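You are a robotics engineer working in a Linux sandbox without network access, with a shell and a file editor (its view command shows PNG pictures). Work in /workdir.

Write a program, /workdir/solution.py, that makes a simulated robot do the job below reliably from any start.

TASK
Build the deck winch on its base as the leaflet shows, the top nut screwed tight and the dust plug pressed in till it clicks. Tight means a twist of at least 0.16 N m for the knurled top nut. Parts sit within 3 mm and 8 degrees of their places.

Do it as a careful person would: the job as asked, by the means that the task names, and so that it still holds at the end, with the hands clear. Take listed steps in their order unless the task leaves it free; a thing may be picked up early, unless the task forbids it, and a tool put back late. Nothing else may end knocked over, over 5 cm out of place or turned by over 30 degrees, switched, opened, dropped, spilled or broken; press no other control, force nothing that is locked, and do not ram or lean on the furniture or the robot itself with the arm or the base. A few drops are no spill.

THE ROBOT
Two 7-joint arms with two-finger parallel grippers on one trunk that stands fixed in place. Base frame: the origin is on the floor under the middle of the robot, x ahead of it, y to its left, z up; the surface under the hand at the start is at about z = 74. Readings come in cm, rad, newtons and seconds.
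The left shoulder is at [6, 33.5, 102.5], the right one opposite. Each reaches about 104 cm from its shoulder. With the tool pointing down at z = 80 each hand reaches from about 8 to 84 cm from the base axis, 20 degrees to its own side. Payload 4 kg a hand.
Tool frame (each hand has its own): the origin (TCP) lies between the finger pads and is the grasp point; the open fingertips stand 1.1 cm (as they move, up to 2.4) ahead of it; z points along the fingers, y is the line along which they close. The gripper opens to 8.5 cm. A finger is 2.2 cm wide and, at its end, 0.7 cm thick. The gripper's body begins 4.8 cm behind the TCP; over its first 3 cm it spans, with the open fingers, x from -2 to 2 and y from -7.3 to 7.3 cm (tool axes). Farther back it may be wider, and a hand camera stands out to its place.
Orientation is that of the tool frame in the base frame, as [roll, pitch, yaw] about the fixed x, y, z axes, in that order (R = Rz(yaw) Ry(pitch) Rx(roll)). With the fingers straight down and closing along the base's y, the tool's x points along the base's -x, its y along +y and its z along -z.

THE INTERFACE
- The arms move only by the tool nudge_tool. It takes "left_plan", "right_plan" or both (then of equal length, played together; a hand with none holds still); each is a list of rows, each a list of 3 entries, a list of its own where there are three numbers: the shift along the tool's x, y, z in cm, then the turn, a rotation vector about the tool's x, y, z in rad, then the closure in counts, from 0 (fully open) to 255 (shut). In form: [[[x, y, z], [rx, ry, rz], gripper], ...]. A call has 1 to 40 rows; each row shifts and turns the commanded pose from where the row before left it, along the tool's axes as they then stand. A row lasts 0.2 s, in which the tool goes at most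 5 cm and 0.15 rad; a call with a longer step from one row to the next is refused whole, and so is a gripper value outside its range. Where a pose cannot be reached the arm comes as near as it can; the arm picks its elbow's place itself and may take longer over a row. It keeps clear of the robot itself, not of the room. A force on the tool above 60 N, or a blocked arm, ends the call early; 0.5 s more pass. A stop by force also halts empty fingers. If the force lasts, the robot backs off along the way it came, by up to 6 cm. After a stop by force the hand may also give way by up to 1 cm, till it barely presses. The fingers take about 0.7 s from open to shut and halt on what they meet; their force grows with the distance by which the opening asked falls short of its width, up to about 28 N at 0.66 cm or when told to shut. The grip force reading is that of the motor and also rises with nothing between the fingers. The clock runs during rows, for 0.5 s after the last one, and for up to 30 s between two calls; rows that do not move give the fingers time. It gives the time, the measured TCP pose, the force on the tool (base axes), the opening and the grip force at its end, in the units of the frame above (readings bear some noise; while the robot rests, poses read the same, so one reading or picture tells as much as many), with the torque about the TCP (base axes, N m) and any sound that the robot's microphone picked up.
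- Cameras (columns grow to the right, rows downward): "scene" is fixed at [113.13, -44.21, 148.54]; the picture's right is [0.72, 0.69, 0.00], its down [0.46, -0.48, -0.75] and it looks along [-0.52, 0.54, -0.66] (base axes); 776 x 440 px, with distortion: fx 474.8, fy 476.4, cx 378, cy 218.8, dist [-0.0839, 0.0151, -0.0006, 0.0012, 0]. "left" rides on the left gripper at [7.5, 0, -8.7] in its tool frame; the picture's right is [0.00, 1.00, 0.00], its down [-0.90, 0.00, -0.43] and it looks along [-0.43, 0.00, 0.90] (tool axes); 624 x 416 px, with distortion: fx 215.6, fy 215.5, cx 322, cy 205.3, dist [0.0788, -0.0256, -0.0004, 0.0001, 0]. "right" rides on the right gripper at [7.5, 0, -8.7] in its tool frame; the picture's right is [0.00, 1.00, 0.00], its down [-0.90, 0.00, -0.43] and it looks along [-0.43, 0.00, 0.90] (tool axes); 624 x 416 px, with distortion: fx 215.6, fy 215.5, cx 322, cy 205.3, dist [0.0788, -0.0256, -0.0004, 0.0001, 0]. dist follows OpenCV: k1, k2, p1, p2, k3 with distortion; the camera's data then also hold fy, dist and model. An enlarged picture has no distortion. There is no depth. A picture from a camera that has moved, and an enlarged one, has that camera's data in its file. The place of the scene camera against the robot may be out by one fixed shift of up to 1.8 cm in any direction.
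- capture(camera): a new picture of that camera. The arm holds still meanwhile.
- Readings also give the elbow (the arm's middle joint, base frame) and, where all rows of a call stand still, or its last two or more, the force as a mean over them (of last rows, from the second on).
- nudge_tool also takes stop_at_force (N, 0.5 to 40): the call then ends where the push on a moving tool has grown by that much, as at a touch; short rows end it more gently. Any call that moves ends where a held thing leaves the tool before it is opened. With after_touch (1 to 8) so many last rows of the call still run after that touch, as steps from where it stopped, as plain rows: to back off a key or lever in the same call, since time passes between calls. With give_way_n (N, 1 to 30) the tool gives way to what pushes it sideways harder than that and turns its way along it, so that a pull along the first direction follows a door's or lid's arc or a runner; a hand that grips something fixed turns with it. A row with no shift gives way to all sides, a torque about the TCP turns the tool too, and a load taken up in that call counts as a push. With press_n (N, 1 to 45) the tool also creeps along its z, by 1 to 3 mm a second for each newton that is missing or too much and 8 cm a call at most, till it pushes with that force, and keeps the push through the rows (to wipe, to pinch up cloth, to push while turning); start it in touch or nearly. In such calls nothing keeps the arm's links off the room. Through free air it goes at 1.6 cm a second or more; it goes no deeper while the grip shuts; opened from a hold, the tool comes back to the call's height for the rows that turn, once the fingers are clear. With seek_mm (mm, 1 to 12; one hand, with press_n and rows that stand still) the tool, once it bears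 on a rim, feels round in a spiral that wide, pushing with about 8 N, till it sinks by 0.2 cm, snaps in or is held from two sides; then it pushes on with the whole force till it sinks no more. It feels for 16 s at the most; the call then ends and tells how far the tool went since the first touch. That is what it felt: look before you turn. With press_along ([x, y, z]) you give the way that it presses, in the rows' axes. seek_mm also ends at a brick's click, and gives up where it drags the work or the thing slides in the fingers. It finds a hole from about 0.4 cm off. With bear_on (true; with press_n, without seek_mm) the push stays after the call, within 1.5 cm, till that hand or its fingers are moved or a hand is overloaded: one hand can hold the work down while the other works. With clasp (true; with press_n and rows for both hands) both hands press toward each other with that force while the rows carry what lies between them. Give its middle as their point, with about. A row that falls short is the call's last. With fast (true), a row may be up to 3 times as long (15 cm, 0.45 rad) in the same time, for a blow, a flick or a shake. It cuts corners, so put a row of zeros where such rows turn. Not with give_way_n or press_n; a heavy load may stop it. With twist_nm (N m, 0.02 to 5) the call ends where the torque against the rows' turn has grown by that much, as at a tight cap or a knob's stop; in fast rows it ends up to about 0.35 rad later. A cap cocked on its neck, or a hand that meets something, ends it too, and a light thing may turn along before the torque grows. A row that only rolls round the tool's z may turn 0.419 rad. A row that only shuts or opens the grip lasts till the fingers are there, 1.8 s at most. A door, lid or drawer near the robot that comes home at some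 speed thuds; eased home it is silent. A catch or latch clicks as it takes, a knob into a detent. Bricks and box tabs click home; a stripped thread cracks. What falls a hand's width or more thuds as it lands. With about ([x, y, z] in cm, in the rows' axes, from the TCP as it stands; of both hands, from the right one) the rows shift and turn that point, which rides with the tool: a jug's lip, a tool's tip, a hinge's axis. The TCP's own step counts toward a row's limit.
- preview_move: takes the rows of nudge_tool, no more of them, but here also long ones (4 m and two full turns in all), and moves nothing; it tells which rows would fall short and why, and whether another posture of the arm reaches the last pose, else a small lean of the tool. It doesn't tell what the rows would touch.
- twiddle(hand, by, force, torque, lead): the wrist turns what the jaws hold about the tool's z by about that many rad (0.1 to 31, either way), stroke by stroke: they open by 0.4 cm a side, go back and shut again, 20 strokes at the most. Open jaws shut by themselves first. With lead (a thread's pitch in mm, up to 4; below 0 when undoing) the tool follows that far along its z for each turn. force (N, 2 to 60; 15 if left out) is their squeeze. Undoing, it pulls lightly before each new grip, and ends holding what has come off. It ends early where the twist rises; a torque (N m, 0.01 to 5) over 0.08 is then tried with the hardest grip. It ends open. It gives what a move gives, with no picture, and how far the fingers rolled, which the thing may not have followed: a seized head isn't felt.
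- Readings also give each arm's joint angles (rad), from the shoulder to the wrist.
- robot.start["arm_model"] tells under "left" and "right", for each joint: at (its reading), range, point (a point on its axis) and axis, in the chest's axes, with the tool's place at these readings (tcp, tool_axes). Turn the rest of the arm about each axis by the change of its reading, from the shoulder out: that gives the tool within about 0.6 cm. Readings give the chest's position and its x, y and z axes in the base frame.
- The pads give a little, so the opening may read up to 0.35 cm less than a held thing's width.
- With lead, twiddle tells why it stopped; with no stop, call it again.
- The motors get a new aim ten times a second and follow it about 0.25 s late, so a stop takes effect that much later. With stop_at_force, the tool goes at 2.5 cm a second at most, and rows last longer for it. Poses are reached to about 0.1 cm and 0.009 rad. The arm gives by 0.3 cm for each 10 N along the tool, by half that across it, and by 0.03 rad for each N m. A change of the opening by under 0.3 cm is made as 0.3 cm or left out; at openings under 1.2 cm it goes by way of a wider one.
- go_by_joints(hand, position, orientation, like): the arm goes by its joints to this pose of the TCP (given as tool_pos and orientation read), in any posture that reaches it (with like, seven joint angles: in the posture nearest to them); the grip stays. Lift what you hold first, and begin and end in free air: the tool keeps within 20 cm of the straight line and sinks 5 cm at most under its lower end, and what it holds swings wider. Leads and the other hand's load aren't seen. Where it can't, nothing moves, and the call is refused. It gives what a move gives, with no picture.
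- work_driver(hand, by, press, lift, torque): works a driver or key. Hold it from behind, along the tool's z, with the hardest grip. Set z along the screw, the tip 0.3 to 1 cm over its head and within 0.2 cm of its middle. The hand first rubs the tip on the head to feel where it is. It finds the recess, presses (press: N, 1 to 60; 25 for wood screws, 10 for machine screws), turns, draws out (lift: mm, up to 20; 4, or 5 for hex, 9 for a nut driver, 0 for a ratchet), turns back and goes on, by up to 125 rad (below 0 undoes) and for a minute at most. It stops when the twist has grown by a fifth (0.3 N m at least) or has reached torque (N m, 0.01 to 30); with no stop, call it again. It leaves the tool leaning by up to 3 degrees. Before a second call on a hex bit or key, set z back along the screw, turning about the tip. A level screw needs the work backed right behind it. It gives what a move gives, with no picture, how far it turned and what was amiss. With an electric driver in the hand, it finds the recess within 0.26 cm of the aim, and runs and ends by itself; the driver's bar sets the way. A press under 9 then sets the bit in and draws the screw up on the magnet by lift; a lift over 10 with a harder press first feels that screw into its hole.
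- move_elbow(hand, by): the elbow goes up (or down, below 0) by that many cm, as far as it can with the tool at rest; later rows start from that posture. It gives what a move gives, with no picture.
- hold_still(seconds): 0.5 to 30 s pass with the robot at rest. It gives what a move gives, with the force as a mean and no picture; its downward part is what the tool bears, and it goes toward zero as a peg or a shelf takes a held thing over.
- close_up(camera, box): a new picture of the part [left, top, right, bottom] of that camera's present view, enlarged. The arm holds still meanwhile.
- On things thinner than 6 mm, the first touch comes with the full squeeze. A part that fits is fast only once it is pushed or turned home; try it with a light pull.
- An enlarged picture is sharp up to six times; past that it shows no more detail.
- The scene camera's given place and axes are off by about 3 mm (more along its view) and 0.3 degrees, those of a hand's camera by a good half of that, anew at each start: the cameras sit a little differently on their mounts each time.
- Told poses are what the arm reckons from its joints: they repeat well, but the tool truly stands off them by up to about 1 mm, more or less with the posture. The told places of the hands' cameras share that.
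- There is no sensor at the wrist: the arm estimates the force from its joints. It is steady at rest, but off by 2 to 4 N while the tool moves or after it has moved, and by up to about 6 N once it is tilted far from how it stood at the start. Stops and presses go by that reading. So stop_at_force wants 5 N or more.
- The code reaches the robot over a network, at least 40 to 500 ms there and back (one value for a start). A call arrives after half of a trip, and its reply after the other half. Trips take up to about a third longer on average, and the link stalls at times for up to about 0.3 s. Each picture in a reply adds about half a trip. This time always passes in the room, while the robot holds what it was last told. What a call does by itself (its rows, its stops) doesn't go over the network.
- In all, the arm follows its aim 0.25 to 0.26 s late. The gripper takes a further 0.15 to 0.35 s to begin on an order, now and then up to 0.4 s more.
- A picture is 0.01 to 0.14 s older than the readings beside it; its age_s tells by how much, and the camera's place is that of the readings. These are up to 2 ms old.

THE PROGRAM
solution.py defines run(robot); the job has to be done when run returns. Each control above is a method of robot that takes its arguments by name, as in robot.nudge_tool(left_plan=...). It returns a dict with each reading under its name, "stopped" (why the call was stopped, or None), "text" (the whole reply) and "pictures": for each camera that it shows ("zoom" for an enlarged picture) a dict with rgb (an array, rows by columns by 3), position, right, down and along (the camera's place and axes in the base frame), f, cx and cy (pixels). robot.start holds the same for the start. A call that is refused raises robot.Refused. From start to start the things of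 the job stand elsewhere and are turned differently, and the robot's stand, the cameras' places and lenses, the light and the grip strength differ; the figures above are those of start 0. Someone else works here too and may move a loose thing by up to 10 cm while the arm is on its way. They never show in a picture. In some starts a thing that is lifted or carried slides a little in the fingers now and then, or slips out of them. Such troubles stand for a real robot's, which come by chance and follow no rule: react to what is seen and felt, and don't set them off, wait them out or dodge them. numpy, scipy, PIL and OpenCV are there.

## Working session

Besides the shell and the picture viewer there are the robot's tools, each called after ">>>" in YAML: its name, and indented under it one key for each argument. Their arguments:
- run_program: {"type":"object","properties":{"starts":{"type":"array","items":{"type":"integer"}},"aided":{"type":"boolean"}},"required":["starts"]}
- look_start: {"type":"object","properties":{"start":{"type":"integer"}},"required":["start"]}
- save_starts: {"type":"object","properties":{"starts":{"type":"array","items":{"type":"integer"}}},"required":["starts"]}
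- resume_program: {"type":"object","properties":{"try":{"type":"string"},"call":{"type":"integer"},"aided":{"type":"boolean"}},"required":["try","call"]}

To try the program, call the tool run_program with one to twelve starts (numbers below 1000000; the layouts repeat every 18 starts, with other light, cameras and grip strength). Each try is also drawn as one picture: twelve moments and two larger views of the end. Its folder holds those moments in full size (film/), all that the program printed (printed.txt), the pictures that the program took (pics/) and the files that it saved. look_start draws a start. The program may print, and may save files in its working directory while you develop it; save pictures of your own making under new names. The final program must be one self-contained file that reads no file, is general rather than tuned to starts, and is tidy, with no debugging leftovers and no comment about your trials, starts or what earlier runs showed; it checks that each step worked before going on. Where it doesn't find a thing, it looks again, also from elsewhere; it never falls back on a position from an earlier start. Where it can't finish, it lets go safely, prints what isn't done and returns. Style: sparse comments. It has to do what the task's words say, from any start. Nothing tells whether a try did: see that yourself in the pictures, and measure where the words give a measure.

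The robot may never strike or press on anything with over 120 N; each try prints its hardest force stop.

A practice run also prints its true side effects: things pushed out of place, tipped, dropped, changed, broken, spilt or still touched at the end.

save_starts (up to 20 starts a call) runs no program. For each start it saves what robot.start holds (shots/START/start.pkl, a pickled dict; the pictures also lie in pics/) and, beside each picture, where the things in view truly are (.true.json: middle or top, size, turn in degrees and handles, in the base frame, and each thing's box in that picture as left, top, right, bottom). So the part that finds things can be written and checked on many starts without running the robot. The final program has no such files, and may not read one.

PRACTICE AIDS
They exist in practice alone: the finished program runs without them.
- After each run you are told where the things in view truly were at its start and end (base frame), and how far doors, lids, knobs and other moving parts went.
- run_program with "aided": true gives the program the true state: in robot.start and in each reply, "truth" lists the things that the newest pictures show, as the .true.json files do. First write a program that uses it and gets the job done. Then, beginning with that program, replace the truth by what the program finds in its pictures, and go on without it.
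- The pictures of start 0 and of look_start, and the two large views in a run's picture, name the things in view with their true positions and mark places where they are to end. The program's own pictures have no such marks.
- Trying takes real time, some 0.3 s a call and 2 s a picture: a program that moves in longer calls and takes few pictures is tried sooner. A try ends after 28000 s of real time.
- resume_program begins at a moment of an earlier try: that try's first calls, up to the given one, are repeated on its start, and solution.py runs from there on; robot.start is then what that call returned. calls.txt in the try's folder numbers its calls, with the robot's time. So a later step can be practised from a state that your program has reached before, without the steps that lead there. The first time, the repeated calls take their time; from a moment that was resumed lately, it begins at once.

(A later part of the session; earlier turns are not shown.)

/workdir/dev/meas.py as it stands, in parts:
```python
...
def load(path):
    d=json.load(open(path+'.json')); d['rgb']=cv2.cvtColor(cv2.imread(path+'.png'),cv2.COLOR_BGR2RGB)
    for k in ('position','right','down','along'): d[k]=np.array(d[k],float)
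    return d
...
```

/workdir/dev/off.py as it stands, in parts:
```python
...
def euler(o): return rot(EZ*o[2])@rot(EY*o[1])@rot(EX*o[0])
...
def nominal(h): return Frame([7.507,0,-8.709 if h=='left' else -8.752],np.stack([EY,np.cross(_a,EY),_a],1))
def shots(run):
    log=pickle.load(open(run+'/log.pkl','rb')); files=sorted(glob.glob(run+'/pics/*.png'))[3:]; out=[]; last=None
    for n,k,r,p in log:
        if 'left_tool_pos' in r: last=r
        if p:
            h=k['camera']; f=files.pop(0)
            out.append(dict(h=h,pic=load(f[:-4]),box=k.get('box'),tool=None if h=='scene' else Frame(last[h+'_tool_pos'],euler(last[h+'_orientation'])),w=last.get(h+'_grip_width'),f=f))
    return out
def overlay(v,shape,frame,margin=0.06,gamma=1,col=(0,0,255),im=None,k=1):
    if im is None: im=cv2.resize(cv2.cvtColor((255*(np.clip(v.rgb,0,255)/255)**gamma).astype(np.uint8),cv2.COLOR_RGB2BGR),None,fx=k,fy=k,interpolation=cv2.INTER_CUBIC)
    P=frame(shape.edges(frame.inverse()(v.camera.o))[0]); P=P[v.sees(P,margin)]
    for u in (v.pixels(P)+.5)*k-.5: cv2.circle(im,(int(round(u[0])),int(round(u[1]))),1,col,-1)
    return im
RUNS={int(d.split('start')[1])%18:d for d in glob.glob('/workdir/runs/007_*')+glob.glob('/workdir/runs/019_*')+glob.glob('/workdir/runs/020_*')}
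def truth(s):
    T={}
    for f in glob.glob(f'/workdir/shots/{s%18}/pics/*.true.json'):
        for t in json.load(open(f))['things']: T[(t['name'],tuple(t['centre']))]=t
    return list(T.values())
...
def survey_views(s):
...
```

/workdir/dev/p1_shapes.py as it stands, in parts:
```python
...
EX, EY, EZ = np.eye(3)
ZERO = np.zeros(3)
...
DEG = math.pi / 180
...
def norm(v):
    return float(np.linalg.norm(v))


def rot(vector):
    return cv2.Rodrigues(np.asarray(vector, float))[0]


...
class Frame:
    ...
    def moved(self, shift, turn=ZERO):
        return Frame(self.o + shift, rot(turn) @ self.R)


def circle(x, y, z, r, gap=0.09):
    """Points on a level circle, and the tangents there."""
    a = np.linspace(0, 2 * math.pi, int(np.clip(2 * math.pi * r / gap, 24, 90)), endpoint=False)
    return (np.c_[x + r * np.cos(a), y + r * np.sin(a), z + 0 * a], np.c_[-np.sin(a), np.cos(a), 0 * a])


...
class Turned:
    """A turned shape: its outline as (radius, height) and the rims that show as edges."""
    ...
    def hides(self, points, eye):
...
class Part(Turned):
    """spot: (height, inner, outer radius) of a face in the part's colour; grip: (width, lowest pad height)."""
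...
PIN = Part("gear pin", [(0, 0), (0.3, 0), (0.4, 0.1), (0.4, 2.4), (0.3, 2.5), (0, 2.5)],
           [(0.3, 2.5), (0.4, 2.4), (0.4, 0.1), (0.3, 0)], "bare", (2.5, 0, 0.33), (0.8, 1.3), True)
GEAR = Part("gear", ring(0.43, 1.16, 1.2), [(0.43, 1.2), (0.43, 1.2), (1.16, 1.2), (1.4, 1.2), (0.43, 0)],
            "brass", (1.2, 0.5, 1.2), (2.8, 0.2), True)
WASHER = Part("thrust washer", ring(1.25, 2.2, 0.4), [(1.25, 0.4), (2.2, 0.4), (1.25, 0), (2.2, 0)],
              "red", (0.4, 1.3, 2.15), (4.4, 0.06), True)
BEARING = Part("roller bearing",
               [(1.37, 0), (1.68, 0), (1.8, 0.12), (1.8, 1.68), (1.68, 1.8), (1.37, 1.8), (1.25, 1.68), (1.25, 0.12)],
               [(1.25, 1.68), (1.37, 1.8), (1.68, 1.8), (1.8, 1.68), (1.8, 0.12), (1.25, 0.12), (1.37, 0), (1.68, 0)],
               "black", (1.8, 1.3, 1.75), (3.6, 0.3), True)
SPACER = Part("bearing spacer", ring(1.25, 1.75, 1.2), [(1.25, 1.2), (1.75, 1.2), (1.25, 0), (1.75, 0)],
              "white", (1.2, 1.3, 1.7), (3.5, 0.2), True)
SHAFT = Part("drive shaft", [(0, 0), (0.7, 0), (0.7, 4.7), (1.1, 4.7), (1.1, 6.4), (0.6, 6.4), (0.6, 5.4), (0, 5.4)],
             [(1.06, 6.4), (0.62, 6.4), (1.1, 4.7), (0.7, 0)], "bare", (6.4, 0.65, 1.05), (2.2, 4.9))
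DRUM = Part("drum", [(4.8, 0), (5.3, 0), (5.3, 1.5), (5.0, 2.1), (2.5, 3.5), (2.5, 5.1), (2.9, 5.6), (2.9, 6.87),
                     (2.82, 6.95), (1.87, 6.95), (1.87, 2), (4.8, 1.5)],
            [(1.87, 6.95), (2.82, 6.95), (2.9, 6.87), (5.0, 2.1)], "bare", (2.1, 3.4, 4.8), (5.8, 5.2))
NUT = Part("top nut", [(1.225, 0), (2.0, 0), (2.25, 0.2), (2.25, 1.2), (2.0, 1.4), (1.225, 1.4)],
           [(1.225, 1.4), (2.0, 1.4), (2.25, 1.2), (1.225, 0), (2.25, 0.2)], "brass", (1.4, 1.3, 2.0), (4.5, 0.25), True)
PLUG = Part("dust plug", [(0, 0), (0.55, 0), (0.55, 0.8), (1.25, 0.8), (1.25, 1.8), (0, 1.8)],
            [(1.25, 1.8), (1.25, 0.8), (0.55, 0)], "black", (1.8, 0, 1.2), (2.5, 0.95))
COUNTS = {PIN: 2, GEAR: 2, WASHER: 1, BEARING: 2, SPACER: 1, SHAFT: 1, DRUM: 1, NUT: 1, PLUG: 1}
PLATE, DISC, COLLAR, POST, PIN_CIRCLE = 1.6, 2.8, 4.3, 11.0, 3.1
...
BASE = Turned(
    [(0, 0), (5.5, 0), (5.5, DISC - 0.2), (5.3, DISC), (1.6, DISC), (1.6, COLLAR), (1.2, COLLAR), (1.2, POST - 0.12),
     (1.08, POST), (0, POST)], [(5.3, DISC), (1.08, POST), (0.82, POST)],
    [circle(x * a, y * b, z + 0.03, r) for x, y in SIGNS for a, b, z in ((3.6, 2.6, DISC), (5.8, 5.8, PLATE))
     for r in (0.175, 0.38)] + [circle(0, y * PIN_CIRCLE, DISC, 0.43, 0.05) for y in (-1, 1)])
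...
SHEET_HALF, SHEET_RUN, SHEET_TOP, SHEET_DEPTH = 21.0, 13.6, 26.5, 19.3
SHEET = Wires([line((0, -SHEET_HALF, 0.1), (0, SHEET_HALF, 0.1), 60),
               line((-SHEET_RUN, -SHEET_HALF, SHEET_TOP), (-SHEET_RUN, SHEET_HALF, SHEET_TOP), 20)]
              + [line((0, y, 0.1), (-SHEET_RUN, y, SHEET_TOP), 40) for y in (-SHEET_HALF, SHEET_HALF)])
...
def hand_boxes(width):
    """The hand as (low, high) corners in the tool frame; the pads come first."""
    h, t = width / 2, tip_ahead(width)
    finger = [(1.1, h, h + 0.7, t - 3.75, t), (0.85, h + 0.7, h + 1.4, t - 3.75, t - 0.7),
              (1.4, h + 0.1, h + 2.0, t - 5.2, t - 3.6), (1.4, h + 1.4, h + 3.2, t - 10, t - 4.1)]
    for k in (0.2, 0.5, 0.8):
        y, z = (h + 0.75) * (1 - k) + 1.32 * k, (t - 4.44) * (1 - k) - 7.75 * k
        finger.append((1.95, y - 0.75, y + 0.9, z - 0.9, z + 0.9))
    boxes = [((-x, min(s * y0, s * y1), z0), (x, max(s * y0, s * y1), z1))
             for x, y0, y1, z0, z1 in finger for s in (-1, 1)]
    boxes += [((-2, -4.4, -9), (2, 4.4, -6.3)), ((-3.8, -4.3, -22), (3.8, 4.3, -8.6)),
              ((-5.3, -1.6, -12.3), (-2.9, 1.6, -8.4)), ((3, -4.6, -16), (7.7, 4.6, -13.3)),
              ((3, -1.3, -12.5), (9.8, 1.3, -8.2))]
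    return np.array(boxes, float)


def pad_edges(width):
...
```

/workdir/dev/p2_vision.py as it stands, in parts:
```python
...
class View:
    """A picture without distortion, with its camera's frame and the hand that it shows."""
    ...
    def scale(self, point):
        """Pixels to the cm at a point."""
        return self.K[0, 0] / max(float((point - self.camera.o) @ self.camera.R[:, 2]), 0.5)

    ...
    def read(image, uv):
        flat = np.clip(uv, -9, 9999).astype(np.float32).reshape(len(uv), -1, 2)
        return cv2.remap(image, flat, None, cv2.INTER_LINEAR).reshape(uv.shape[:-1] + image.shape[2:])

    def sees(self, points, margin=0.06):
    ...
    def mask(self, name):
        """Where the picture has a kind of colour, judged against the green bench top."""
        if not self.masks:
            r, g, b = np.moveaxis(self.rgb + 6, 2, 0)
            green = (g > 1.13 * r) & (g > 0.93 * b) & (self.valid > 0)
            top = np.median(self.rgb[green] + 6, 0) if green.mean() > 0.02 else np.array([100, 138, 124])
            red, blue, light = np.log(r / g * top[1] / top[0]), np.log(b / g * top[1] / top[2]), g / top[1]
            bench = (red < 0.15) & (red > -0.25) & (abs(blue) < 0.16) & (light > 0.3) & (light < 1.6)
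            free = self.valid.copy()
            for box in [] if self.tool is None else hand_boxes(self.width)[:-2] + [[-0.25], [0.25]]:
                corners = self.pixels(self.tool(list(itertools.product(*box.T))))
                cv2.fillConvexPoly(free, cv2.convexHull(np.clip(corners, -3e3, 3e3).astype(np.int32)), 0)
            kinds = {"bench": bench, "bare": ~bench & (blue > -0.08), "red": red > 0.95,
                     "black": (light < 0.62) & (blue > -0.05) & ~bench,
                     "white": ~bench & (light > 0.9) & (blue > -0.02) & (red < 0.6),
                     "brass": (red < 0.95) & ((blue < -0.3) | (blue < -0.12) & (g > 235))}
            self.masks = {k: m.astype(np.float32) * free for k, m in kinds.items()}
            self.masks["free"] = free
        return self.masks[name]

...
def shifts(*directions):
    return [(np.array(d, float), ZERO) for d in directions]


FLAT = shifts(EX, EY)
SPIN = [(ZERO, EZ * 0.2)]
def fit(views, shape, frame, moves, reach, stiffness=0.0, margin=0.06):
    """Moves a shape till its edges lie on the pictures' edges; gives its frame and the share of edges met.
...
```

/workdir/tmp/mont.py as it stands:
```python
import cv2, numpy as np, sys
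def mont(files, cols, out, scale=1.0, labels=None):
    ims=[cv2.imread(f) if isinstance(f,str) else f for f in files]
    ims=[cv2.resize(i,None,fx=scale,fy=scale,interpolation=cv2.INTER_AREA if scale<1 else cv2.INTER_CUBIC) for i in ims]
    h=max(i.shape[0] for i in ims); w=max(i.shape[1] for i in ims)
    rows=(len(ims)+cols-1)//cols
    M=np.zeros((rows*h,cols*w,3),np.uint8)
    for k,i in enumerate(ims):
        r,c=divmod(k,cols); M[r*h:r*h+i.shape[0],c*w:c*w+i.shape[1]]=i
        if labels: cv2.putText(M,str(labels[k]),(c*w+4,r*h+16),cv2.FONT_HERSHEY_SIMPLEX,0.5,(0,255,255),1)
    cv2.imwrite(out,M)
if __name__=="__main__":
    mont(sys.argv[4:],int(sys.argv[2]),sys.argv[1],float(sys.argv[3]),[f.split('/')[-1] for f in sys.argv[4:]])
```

View /workdir/tmp/a.png

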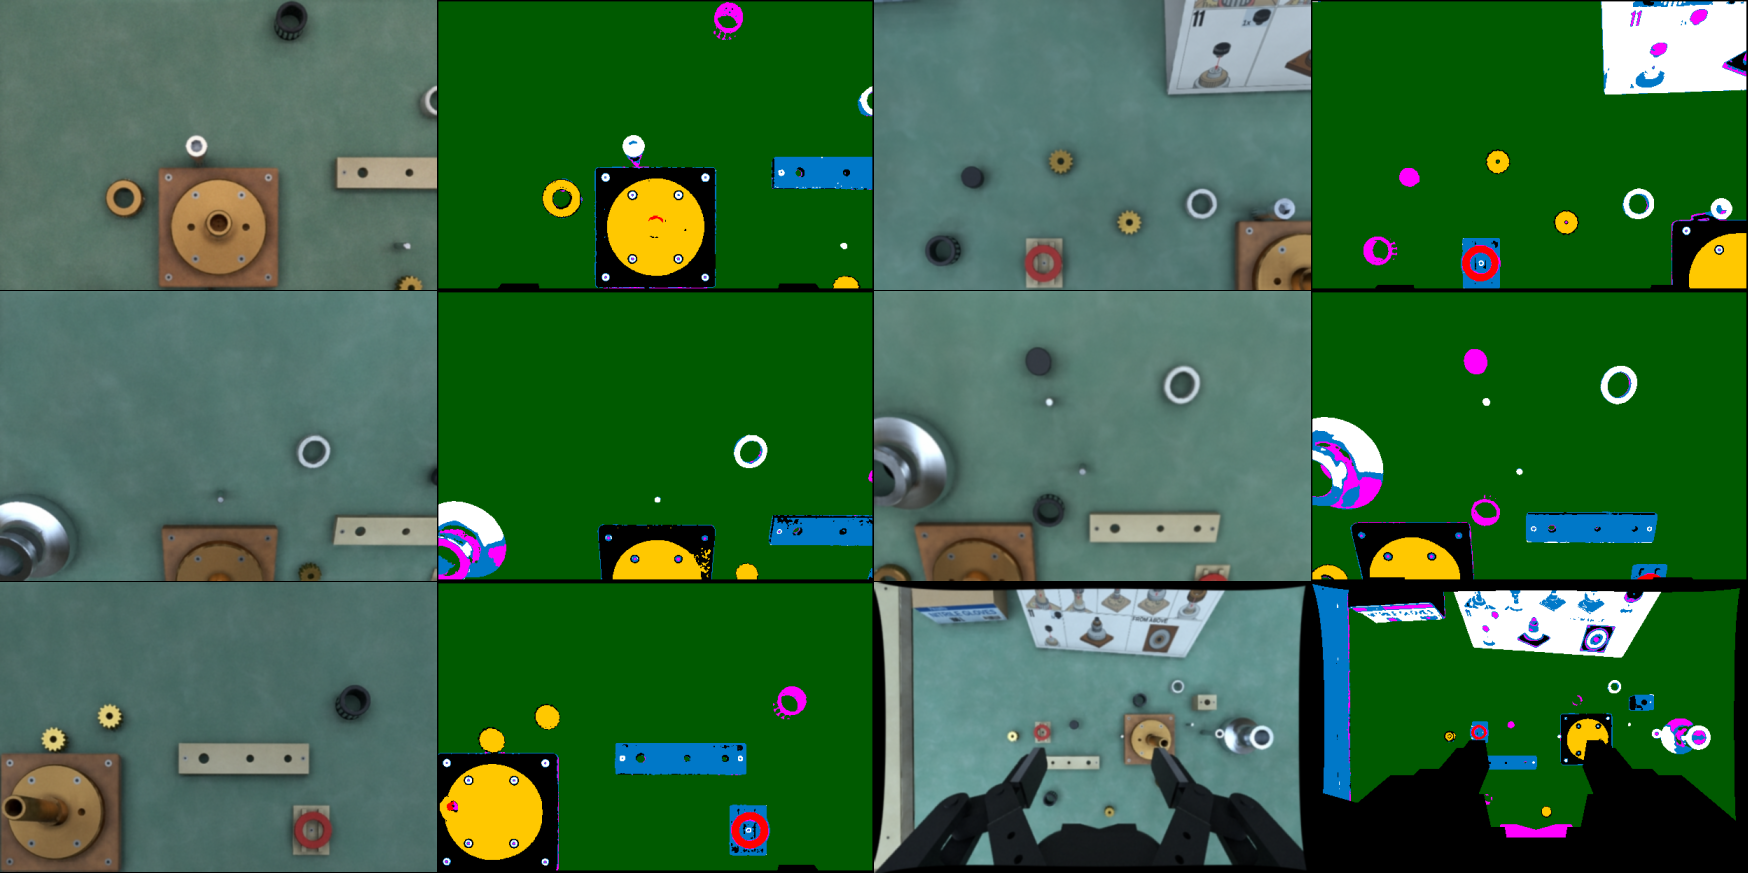

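```bash
cd /workdir && python3 - <<'EOF'
s=open('dev/p2_vision.py').read()
s=s.replace("(light > 0.3) & (light < 1.6)","(light > 0.45) & (light < 1.6)")
s=s.replace('''"black": (light < 0.62) & (blue > -0.05) & ~bench,''','''"black": (light < 0.62) & (blue > -0.07) & (red < 0.6) & ~bench,''')
open('dev/p2_vision.py','w').write(s)
s=open('dev/p1_shapes.py').read()
s=s.replace("boxes += [((-2, -4.4, -9), (2, 4.4, -6.3)), ((-3.8, -4.3, -22), (3.8, 4.3, -8.6)),","boxes += [((-2, -4.4, -9), (2, 4.4, -6.1)), ((-3.2, -2, -9), (3.2, 2, -6.9)), ((-3.8, -4.3, -22), (3.8, 4.3, -8.6)),")
s=s.replace('''PLUG = Part("dust plug", [(0, 0), (0.55, 0), (0.55, 0.8), (1.25, 0.8), (1.25, 1.8), (0, 1.8)],
            [(1.25, 1.8), (1.25, 0.8), (0.55, 0)]''','''PLUG = Part("dust plug", [(0, 0), (0.55, 0), (0.55, 1.0), (1.25, 1.0), (1.25, 1.8), (0, 1.8)],
            [(1.25, 1.75), (1.25, 1.0), (0.55, 0)]''')
open('dev/p1_shapes.py','w').write(s)
EOF
cat > dev/p3_survey.py <<'EOF'


# ---------------------------------------------------------------- finding things

CELL = 0.2


class Raster:
    """A level grid over the bench; rows run along x, columns along y."""

    def __init__(self, low, high):
        self.low = np.array(low, float)
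        self.shape = tuple(int(n) for n in np.ceil((np.array(high) - self.low) / CELL))
        self.xy = self.low + CELL * np.moveaxis(np.indices(self.shape), 0, 2)

    def warp(self, view, image, z):
        axes = np.stack([EY * CELL, EX * CELL, np.r_[self.low, z] - view.camera.o], 1)
        return cv2.warpPerspective(image, view.K @ view.camera.R.T @ axes, self.shape[::-1],
                                   flags=cv2.INTER_LINEAR | cv2.WARP_INVERSE_MAP)

    def share(self, views, colour, z):
        """For each cell at height z, how much of what sees it sees that colour; -1 where nothing does."""
        hits, looks = np.zeros((2,) + self.shape, np.float32)
        for view in views:
            along = view.camera.R[:, 2]
            depth = self.xy @ along[:2] + z * along[2] - view.camera.o @ along
            weight = ((depth > 3) * np.minimum(view.K[0, 0] / np.maximum(depth, 3), 20) ** 2).astype(np.float32)
            hits += weight * self.warp(view, view.mask(colour), z)
            looks += weight * self.warp(view, view.mask("free"), z)
        return np.where(looks > 4, hits / np.maximum(looks, 4), -1)

    def peaks(self, score, floor, apart):
        score = score.copy()
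        while score.max() > floor:
            i, j = np.unravel_index(score.argmax(), score.shape)
            yield self.xy[i, j], float(score[i, j])
            cv2.circle(score, (int(j), int(i)), int(apart / CELL), floor, -1)


def ring_mean(share, inner, outer):
    """The mean of a share over a ring about each cell, and how much of that ring was seen."""
    n = int(outer / CELL) + 1
    r = np.hypot(*np.mgrid[-n:n + 1, -n:n + 1]) * CELL
    kernel = (np.clip((outer - r) / CELL + 0.5, 0, 1) * np.clip((r - inner) / CELL + 0.5 + (inner == 0), 0, 1))
    kernel = (kernel / kernel.sum()).astype(np.float32)
    total, seen = (cv2.filter2D(m.astype(np.float32), -1, kernel, borderType=cv2.BORDER_CONSTANT)
                   for m in (np.maximum(share, 0), share >= 0))
    return total / np.maximum(seen, 0.4)


def sharpest(views, point, n):
    seeing = [v for v in views if v.sees(np.array([point]))[0]]
    return sorted(seeing, key=lambda v: -v.scale(point))[:n]


def find_leaflet(views, raster, level):
    """Its foot is a straight white edge on the bench, with bare bench before it and at both its ends."""
    white, bench = (cv2.resize(np.maximum(raster.share(views, c, level + 0.3), 0), None, fx=0.25, fy=0.25,
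                               interpolation=cv2.INTER_AREA) for c in ("white", "bench"))
    i, j = np.mgrid[-32:33, -32:33] * 4 * CELL
    best = 0.0, None
    for yaw in np.arange(0, 360, 3) * DEG:
        x, y = i * math.cos(yaw) + j * math.sin(yaw), abs(j * math.cos(yaw) - i * math.sin(yaw))
        inside, front = (x < 0) & (x > -2.4) & (y < SHEET_HALF), (x > 0) & (x < 2.4) & (y < SHEET_HALF)
        ends = (abs(x) < 2) & (y > SHEET_HALF) & (y < SHEET_HALF + 2.5)
        score = sum(cv2.filter2D(m, -1, (w * k / k.sum()).astype(np.float32), borderType=cv2.BORDER_CONSTANT)
                    for m, k, w in ((white, inside, 0.6), (bench, front, 0.3), (bench, ends, 0.1)))
        if score.max() > best[0]:
            cell = np.array(np.unravel_index(score.argmax(), score.shape))
            best = float(score.max()), Frame(np.r_[raster.low + (4 * cell + 1.5) * CELL, level], rot(EZ * yaw))
    if best[0] < 0.65:
        return None
    wide = [v for v in views if v.K[0, 0] < 300]
    frame = fit(wide, SHEET, best[1], FLAT + [(ZERO, EZ * 0.05)], 1.5)[0]
    return frame


def find_base(views, raster, level):
    share = raster.share(views, "brass", level + DISC)
    score = ring_mean(share, 0, 5.3) - ring_mean(share, 5.8, 8)
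    for xy, _ in raster.peaks(score, 0.4, 6):
        near = sharpest(views, np.r_[xy, level + DISC], 6)
        tries = [fit(near[:2], BASE, Frame(np.r_[xy, level], rot(EZ * yaw)), FLAT + SPIN, 0.8)
                 for yaw in np.arange(0, 180, 6) * DEG]
        frame = max(tries, key=lambda t: t[1])[0]
        frame, support = fit(near, BASE, frame, FLAT + SPIN + shifts(EZ), 0.3)
        if support > 0.3:
            return frame
    return None


def standing_parts(views, raster, part, level, limit):
    """Places where the pictures look like that part standing at a level, as (merit, frame)."""
    z, inner, outer = part.spot
    share = raster.share(views, part.colour, level + z)
    edge = part.radius if part is DRUM else max(r for r, h in part.outline if h > z - 0.3)
    score = ring_mean(share, inner, outer) - ring_mean(share, edge + 0.25, edge + 0.9)
    if inner > 1 and part is not DRUM:
        score -= 0.5 * ring_mean(share, 0, inner - 0.5)
    found = []
    for xy, look in itertools.islice(raster.peaks(score, 0.25, part.radius + 0.4), limit):
        frame = Frame(np.r_[xy, level])
        frame, support = fit(sharpest(views, frame.o + EZ * z, 4), part, frame, FLAT, 0.5 + 0.1 * part.radius)
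        found.append((look, support, frame))
    return found
EOF
cat > tmp/t4.py <<'EOF'
exec(open('/workdir/dev/off.py').read())
R=Raster((20,-66),(106,66))
NAMES={'gear pin':PIN,'winch gear':GEAR,'roller bearing':BEARING,'thrust washer':WASHER,'bearing spacer':SPACER,'winch drum':DRUM,'drive shaft':SHAFT,'knurled top nut':NUT,'dust plug':PLUG}
out={}
for s in map(int,sys.argv[1:]) if len(sys.argv)>1 else range(18):
    t=time.time(); V=survey_views(s); T=truth(s); t1=time.time()
    L=find_leaflet(V,R,74); t2=time.time(); B=find_base(V,R,74); t3=time.time()
    yaw=lambda f: round(math.degrees(math.atan2(f.R[1,0],f.R[0,0])),1)
    print(s,'leaflet',None if L is None else (L([-9.65,0,0])[:2].round(1),yaw(L)),[(t['centre'][:2],t['yaw']-90) for t in T if 'leaf' in t['name']],'base',None if B is None else (B.o,yaw(B)),np.round([t1-t,t2-t1,t3-t2],1))
    out[s]=(L,B)
pickle.dump({s:[None if f is None else (f.o,f.R) for f in v] for s,v in out.items()},open('/workdir/tmp/fixed.pkl','wb'))
EOF
python3 tmp/t4.py
```

```text
0 leaflet (array([34.4,  7.5]), -7.1) [([34.4, 7.4], -7.0)] base (array([68.074, 12.017, 73.965]), -0.0) [0.4 0.7 0.9]
1 leaflet (array([ 90.1, -19.1]), -174.0) [([89.8, -19.1], -174.0)] base (array([56.993, -7.045, 73.913]), -0.1) [0.5 0.6 1.1]
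2 leaflet (array([37.5, 19.3]), 1.8) [([37.5, 19.2], 2.0)] base (array([67.951, 12.112, 73.842]), 0.0) [0.4 0.7 1.2]
3 leaflet (array([ 94.7, -17.5]), -178.3) [] base (array([ 62.031, -12.038,  73.864]), -0.2) [0.4 0.8 0.9]
4 leaflet (array([ 95.6, -14.7]), -177.5) [] base (array([ 62.103, -12.027,  73.685]), -0.5) [0.4 0.7 0.9]
5 leaflet (array([36.8, 20.1]), 1.1) [([36.8, 20.2], 1.0)] base (array([67.969, 17.028, 73.907]), 0.1) [0.4 0.7 1.1]
6 leaflet (array([ 91. , -14.2]), -171.5) [] base (array([ 62.263, -11.976,  73.628]), -0.1) [0.4 0.7 0.9]
7 leaflet (array([ 94.4, -17.4]), 179.9) [] base (array([ 61.946, -12.075,  73.897]), -0.2) [0.5 0.7 0.9]
8 leaflet (array([ 87.2, -23.1]), -167.3) [([87.1, -23.2], -167.0)] base (array([ 61.973, -12.007,  73.891]), -0.0) [0.4 0.7 0.9]
9 leaflet (array([96.5,  7.9]), 175.7) [] base (array([62.039, -2.071, 73.918]), -0.3) [0.4 0.7 0.9]
10 leaflet (array([34.8, -1.6]), -5.8) [([34.8, -1.6], -6.0)] base (array([67.988,  2.023, 73.911]), -0.1) [0.4 0.7 1.2]
11 leaflet (array([ 90.8, -12.1]), 172.7) [] base (array([56.943, -6.995, 73.994]), 0.1) [0.4 0.7 1.1]
12 leaflet (array([89.9,  5.5]), -171.4) [] base (array([57.059, -7.026, 74.085]), 0.1) [0.4 0.7 1. ]
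13 leaflet (array([95.9, -8.9]), 179.4) [] base (array([62.026, -1.976, 73.78 ]), -0.0) [0.4 0.7 0.9]
14 leaflet (array([37.6, 16.3]), -0.5) [([37.6, 16.3], -1.0)] base (array([67.958, 11.887, 73.877]), -0.1) [0.5 0.7 1.1]
15 leaflet (array([ 90.1, -27. ]), -172.8) [] base (array([ 56.954, -17.011,  73.884]), 0.0) [0.4 0.7 1. ]
16 leaflet (array([36.3, -4.7]), 0.5) [([36.3, -4.6], 1.0)] base (array([68.011,  7.004, 73.66 ]), 0.1) [0.4 0.7 1.2]
17 leaflet (array([91. , -5.6]), 177.0) [] base (array([57.047, -7.131, 73.622]), 0.1) [0.4 0.7 1.2]
```

```bash
cd /workdir && cat > tmp/t5.py <<'EOF'
exec(open('/workdir/dev/off.py').read())
M={}
for sh in shots(RUNS[0]):
    if sh['box'] and sh['box'][1]==190:
        m=nominal(sh['h']); v=View(sh['pic'],m,None)
        fr,sup=max([fit([v],pad_edges(OPEN),Frame(m.R[:,2]*d),shifts(*m.R.T),0.5) for d in (-.6,-.3,0,.3,.6)],key=lambda a:a[1]); M[sh['h']]=m.moved(-fr.o)
def runviews(run):
    log=pickle.load(open(run+'/log.pkl','rb')); files=[f for f in sorted(glob.glob(run+'/pics/*.png')) if '/000_' not in f]; last=None
    n=sum(1 for a in log if a[3]); files=files[-n:]
    for n,k,r,p in log:
        if 'left_tool_pos' in r: last=r
        if p:
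            h=k['camera']; f=files.pop(0)
            if h!='scene':
                tool=Frame(last[h+'_tool_pos'],euler(last[h+'_orientation'])); v=View(load(f[:-4]),tool@M[h],tool,last[h+'_grip_width']); v.f=f; v.h=h; yield v
if __name__=='__main__':
  ims=[]
  for run in ('009','010','012','013','014'):
    for v in runviews(f'/workdir/runs/{run}_start0'):
        if norm(v.tool.o[:2]-[68,12])<9:
            fr,sup=fit([v],BASE,Frame([68,12,74]),FLAT+shifts(EZ),0.3)
            print(v.f[14:],v.h,v.tool.o,fr.o-[68,12,74],round(sup,2))
            if v.f[-12:-9] in ('020','074','139','183'): ims.append(overlay(v,BASE,fr,k=1.25))
  mont(ims,2,'tmp/a.png')
EOF
python3 tmp/t5.py
```

```text
009_start0/pics/020_zoom.png right [68.05  8.46 81.22] [ 0.008 -0.004 -0.066] 0.58
009_start0/pics/026_zoom.png right [68.02  8.47 81.18] [ 0.     0.011 -0.057] 0.53
009_start0/pics/042_zoom.png right [67.99  8.51 81.52] [-0.     0.009 -0.064] 0.54
009_start0/pics/047_zoom.png right [67.98  8.52 81.23] [-0.004  0.02  -0.058] 0.46
010_start0/pics/062_zoom.png left [59.93 13.01 81.4 ] [-0.036 -0.042 -0.035] 0.67
010_start0/pics/068_zoom.png left [64.63 14.67 96.75] [-0.056  0.023 -0.144] 0.62
010_start0/pics/074_zoom.png left [64.05 16.02 93.52] [-0.01  -0.013 -0.21 ] 0.63
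010_start0/pics/082_zoom.png left [64.05 16.13 94.04] [-0.014 -0.    -0.159] 0.63
010_start0/pics/088_zoom.png left [64.05 16.12 94.03] [-0.013 -0.008 -0.165] 0.64
010_start0/pics/094_zoom.png left [63.86 16.84 94.15] [ 0.017 -0.007 -0.19 ] 0.67
010_start0/pics/134_zoom.png left [67.95 12.   88.21] [ 0.004 -0.042 -0.09 ] 0.48
010_start0/pics/139_zoom.png left [67.99 12.   82.97] [ 0.001 -0.052 -0.136] 0.51
012_start0/pics/058_zoom.png left [59.98 12.96 81.25] [-0.025 -0.029 -0.059] 0.66
012_start0/pics/064_zoom.png left [68.03 15.53 81.7 ] [-0.004 -0.019 -0.091] 0.62
012_start0/pics/069_zoom.png left [68.06 15.5  83.01] [ 0.024 -0.016 -0.084] 0.64
012_start0/pics/085_zoom.png left [68.02 15.52 81.48] [ 0.002  0.003 -0.101] 0.58
012_start0/pics/090_zoom.png left [68.01 15.6  82.23] [ 0.003 -0.007 -0.07 ] 0.5
013_start0/pics/059_zoom.png left [59.97 12.92 81.21] [-0.035 -0.032 -0.055] 0.68
013_start0/pics/061_zoom.png left [60.05 12.95 89.49] [-0.034 -0.05  -0.076] 0.56
013_start0/pics/064_zoom.png left [63.96 17.03 89.93] [0. 0. 0.] 0.0
013_start0/pics/069_zoom.png left [68.01 15.48 81.55] [-0.003 -0.032 -0.074] 0.57
013_start0/pics/074_zoom.png left [68.01 15.58 81.51] [-0.022  0.004 -0.078] 0.54
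013_start0/pics/089_zoom.png left [68.02 15.47 81.47] [-0.001 -0.011 -0.084] 0.55
013_start0/pics/094_zoom.png left [68.01 15.54 81.2 ] [ 0.019 -0.028 -0.064] 0.54
013_start0/pics/112_zoom.png right [67.36 11.67 87.43] [ 0.024  0.017 -0.068] 0.5
013_start0/pics/117_zoom.png right [67.39 11.75 82.19] [ 0.017  0.018 -0.108] 0.5
013_start0/pics/134_zoom.png left [68.01 11.95 88.11] [-0.006 -0.079 -0.072] 0.69
013_start0/pics/139_zoom.png left [68.04 11.96 89.2 ] [ 0.006 -0.045 -0.162] 0.72
013_start0/pics/155_zoom.png right [67.25 11.55 88.02] [ 0.039  0.009 -0.055] 0.6
013_start0/pics/160_zoom.png right [67.33 11.68 84.8 ] [ 0.015  0.006 -0.058] 0.56
014_start0/pics/179_zoom.png left [68.02 12.   88.09] [-0.001 -0.075 -0.095] 0.47
014_start0/pics/183_zoom.png left [68.03 12.   84.2 ] [ 0.012 -0.028 -0.184] 0.63
014_start0/pics/198_zoom.png left [66.9  12.38 87.96] [ 0.011 -0.014 -0.04 ] 0.63
014_start0/pics/202_zoom.png left [66.83 12.4  85.87] [ 0.025 -0.041 -0.039] 0.53
014_start0/pics/210_zoom.png left [75.74 14.37 84.4 ] [ 0.03  -0.008 -0.037] 0.37
014_start0/pics/216_zoom.png left [67.6  12.11 92.87] [ 0.049 -0.044 -0.11 ] 0.51
014_start0/pics/220_zoom.png left [67.55 12.23 89.22] [ 0.046 -0.013 -0.073] 0.37
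```

View /workdir/tmp/a.png

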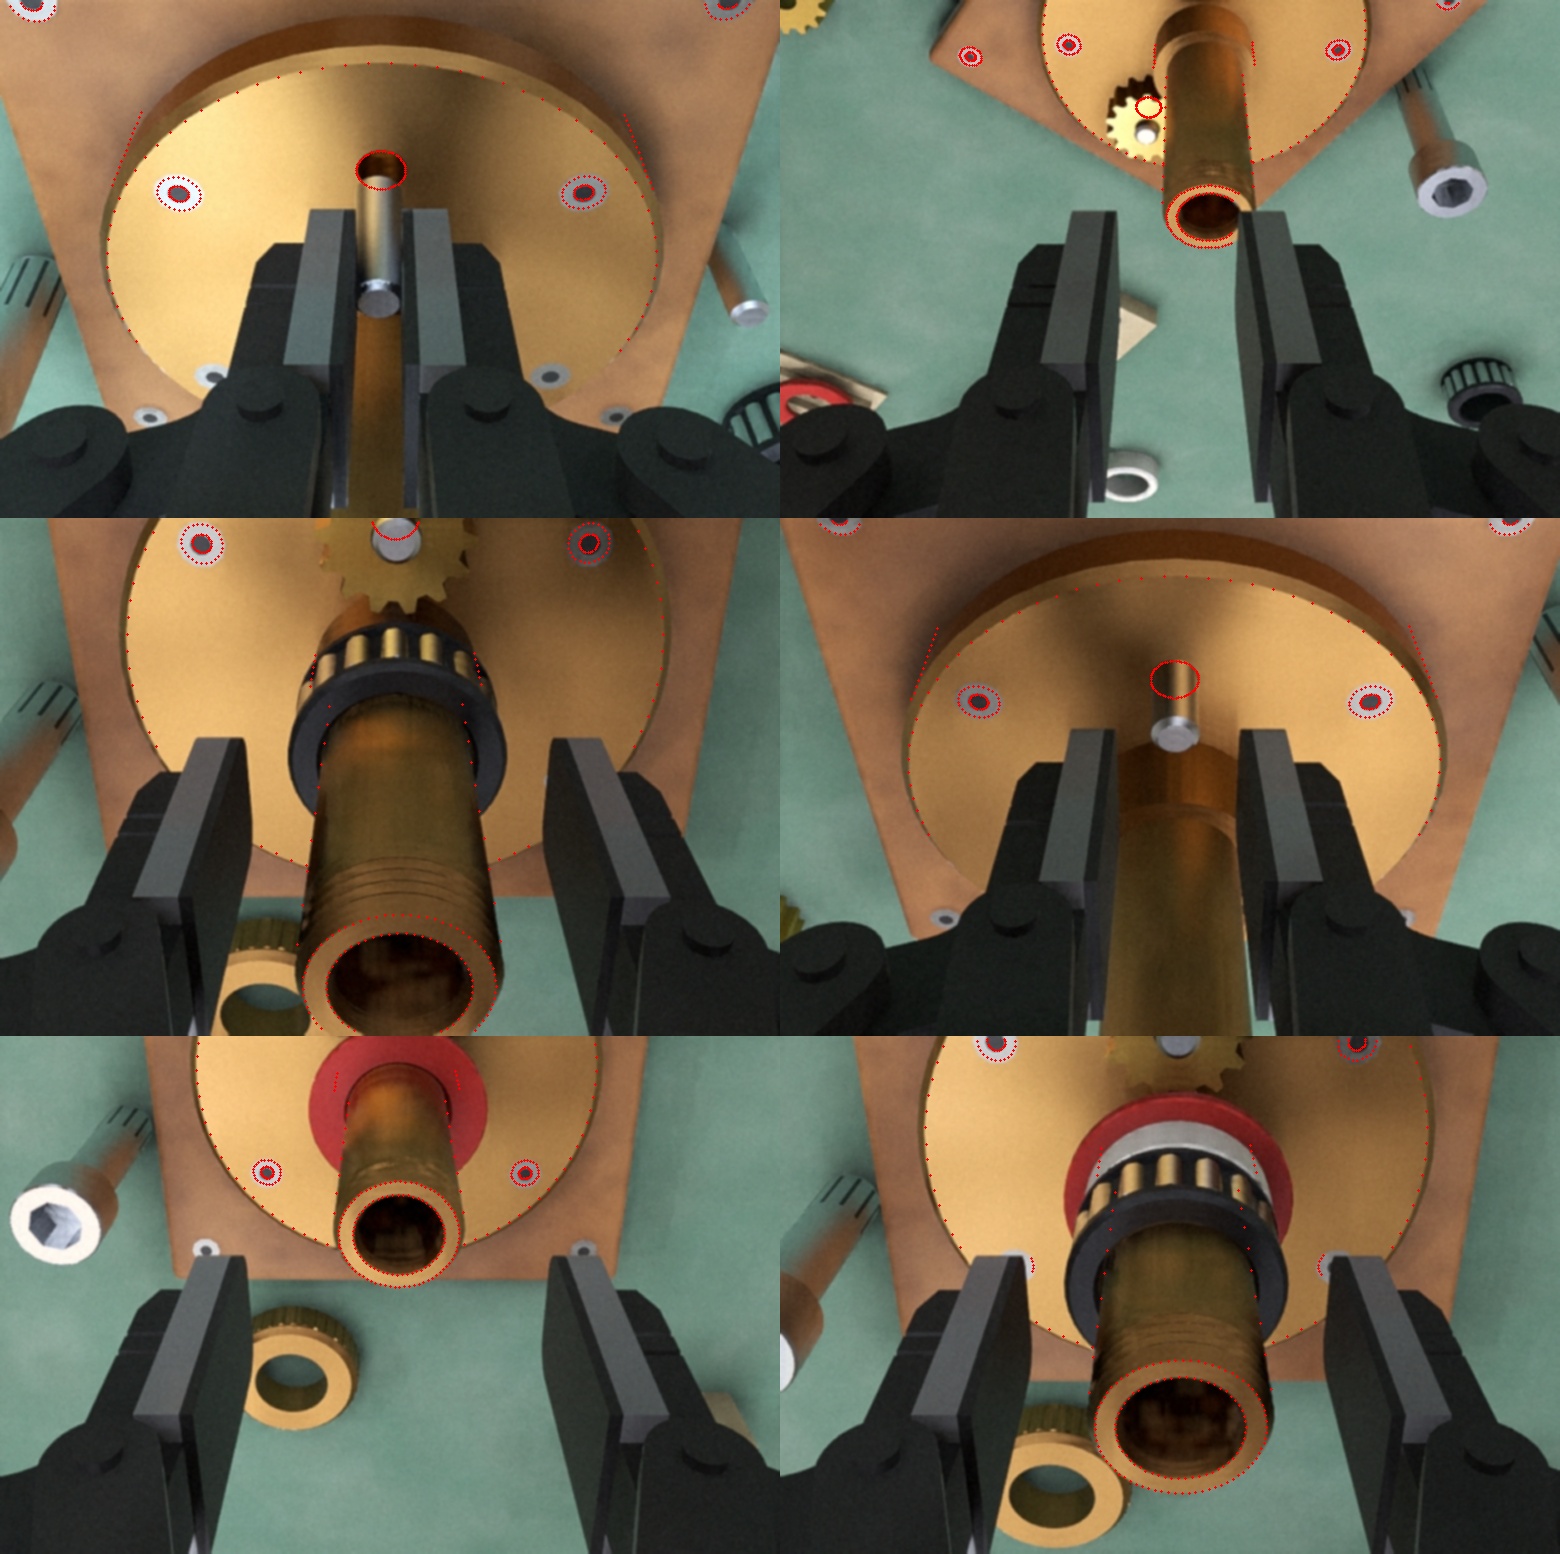

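```bash
cd /workdir && cat > tmp/t6.py <<'EOF'
__name__='x'
exec(open('/workdir/tmp/t5.py').read())
V=[v for run in ('009','010','012','013','014') for v in runviews(f'/workdir/runs/{run}_start0') if norm(v.tool.o[:2]-[68,12])<9]
def sub(edges):
    t=Turned(BASE.outline,[],edges); t.edges=lambda eye,t=t:(lambda s:(t.rims[0][s],t.rims[1][s]))(~t.hides(t.rims[0],eye)); return t
G={'disc rim':[circle(0,0,DISC,5.3)],'disc screws':[circle(x*3.6,y*2.6,DISC+.03,r) for x,y in SIGNS for r in(.175,.38)],
'plate screws':[circle(x*5.8,y*5.8,PLATE+.03,r) for x,y in SIGNS for r in(.175,.38)],'holes':[circle(0,y*3.1,DISC,.43,.05) for y in(-1,1)],'post in':[circle(0,0,POST,.82)],'post out':[circle(0,0,POST,1.08)]}
for k,e in G.items():
    fr,sup=fit(V,sub(e),Frame([68,12,73.95]),FLAT+shifts(EZ),0.1); print(k,fr.o-[68,12,74],round(sup,2))
for name,z,rs in (('post in',10.85,np.arange(.74,.9,.02)),('post out',10.85,np.arange(1.0,1.2,.02)),('disc',2.75,np.arange(5.24,5.38,.02))):
    for r in rs:
        fr,sup=fit(V,sub([circle(0,0,z+.05,r)]),Frame([68,12,73.95]),FLAT+shifts(EZ),0.1); print(name,round(r,2),fr.o-[68,12,74]+[0,0,z+.05],round(sup,2))
EOF
python3 tmp/t6.py
```

```text
disc rim [ 0.007 -0.001 -0.085] 0.68
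disc screws [ 0.005 -0.014 -0.068] 0.46
plate screws [ 0.005 -0.018 -0.085] 0.64
holes [-0.002  0.    -0.091] 0.22
post in [ 0.003 -0.008 -0.201] 0.64
post out [ 0.003 -0.008 -0.219] 0.63Traceback (most recent call last):
  File "/workdir/tmp/t6.py", line 12, in <module>
    fr,sup=fit(V,sub([circle(0,0,z+.05,r)]),Frame([68,12,73.95]),FLAT+shifts(EZ),0.1); print(name,round(r,2),fr.o-[68,12,74]+[0,0,z+.05],round(sup,2))
           ~~~^^^^^^^^^^^^^^^^^^^^^^^^^^^^^^^^^^^^^^^^^^^^^^^^^^^^^^^^^^^^^^^^^^^^^^^
  File "/workdir/dev/p2_vision.py", line 104, in fit
    seen = view.sees(points, margin)
  File "/workdir/dev/p2_vision.py", line 40, in sees
    seen = self.read(self.valid, self.pixels(points)) > 0.99
           ~~~~~~~~~^^^^^^^^^^^^^^^^^^^^^^^^^^^^^^^^^
  File "/workdir/dev/p2_vision.py", line 36, in read
    flat = np.clip(uv, -9, 9999).astype(np.float32).reshape(len(uv), -1, 2)
ValueError: cannot reshape array of size 0 into shape (0,newaxis,2)
```

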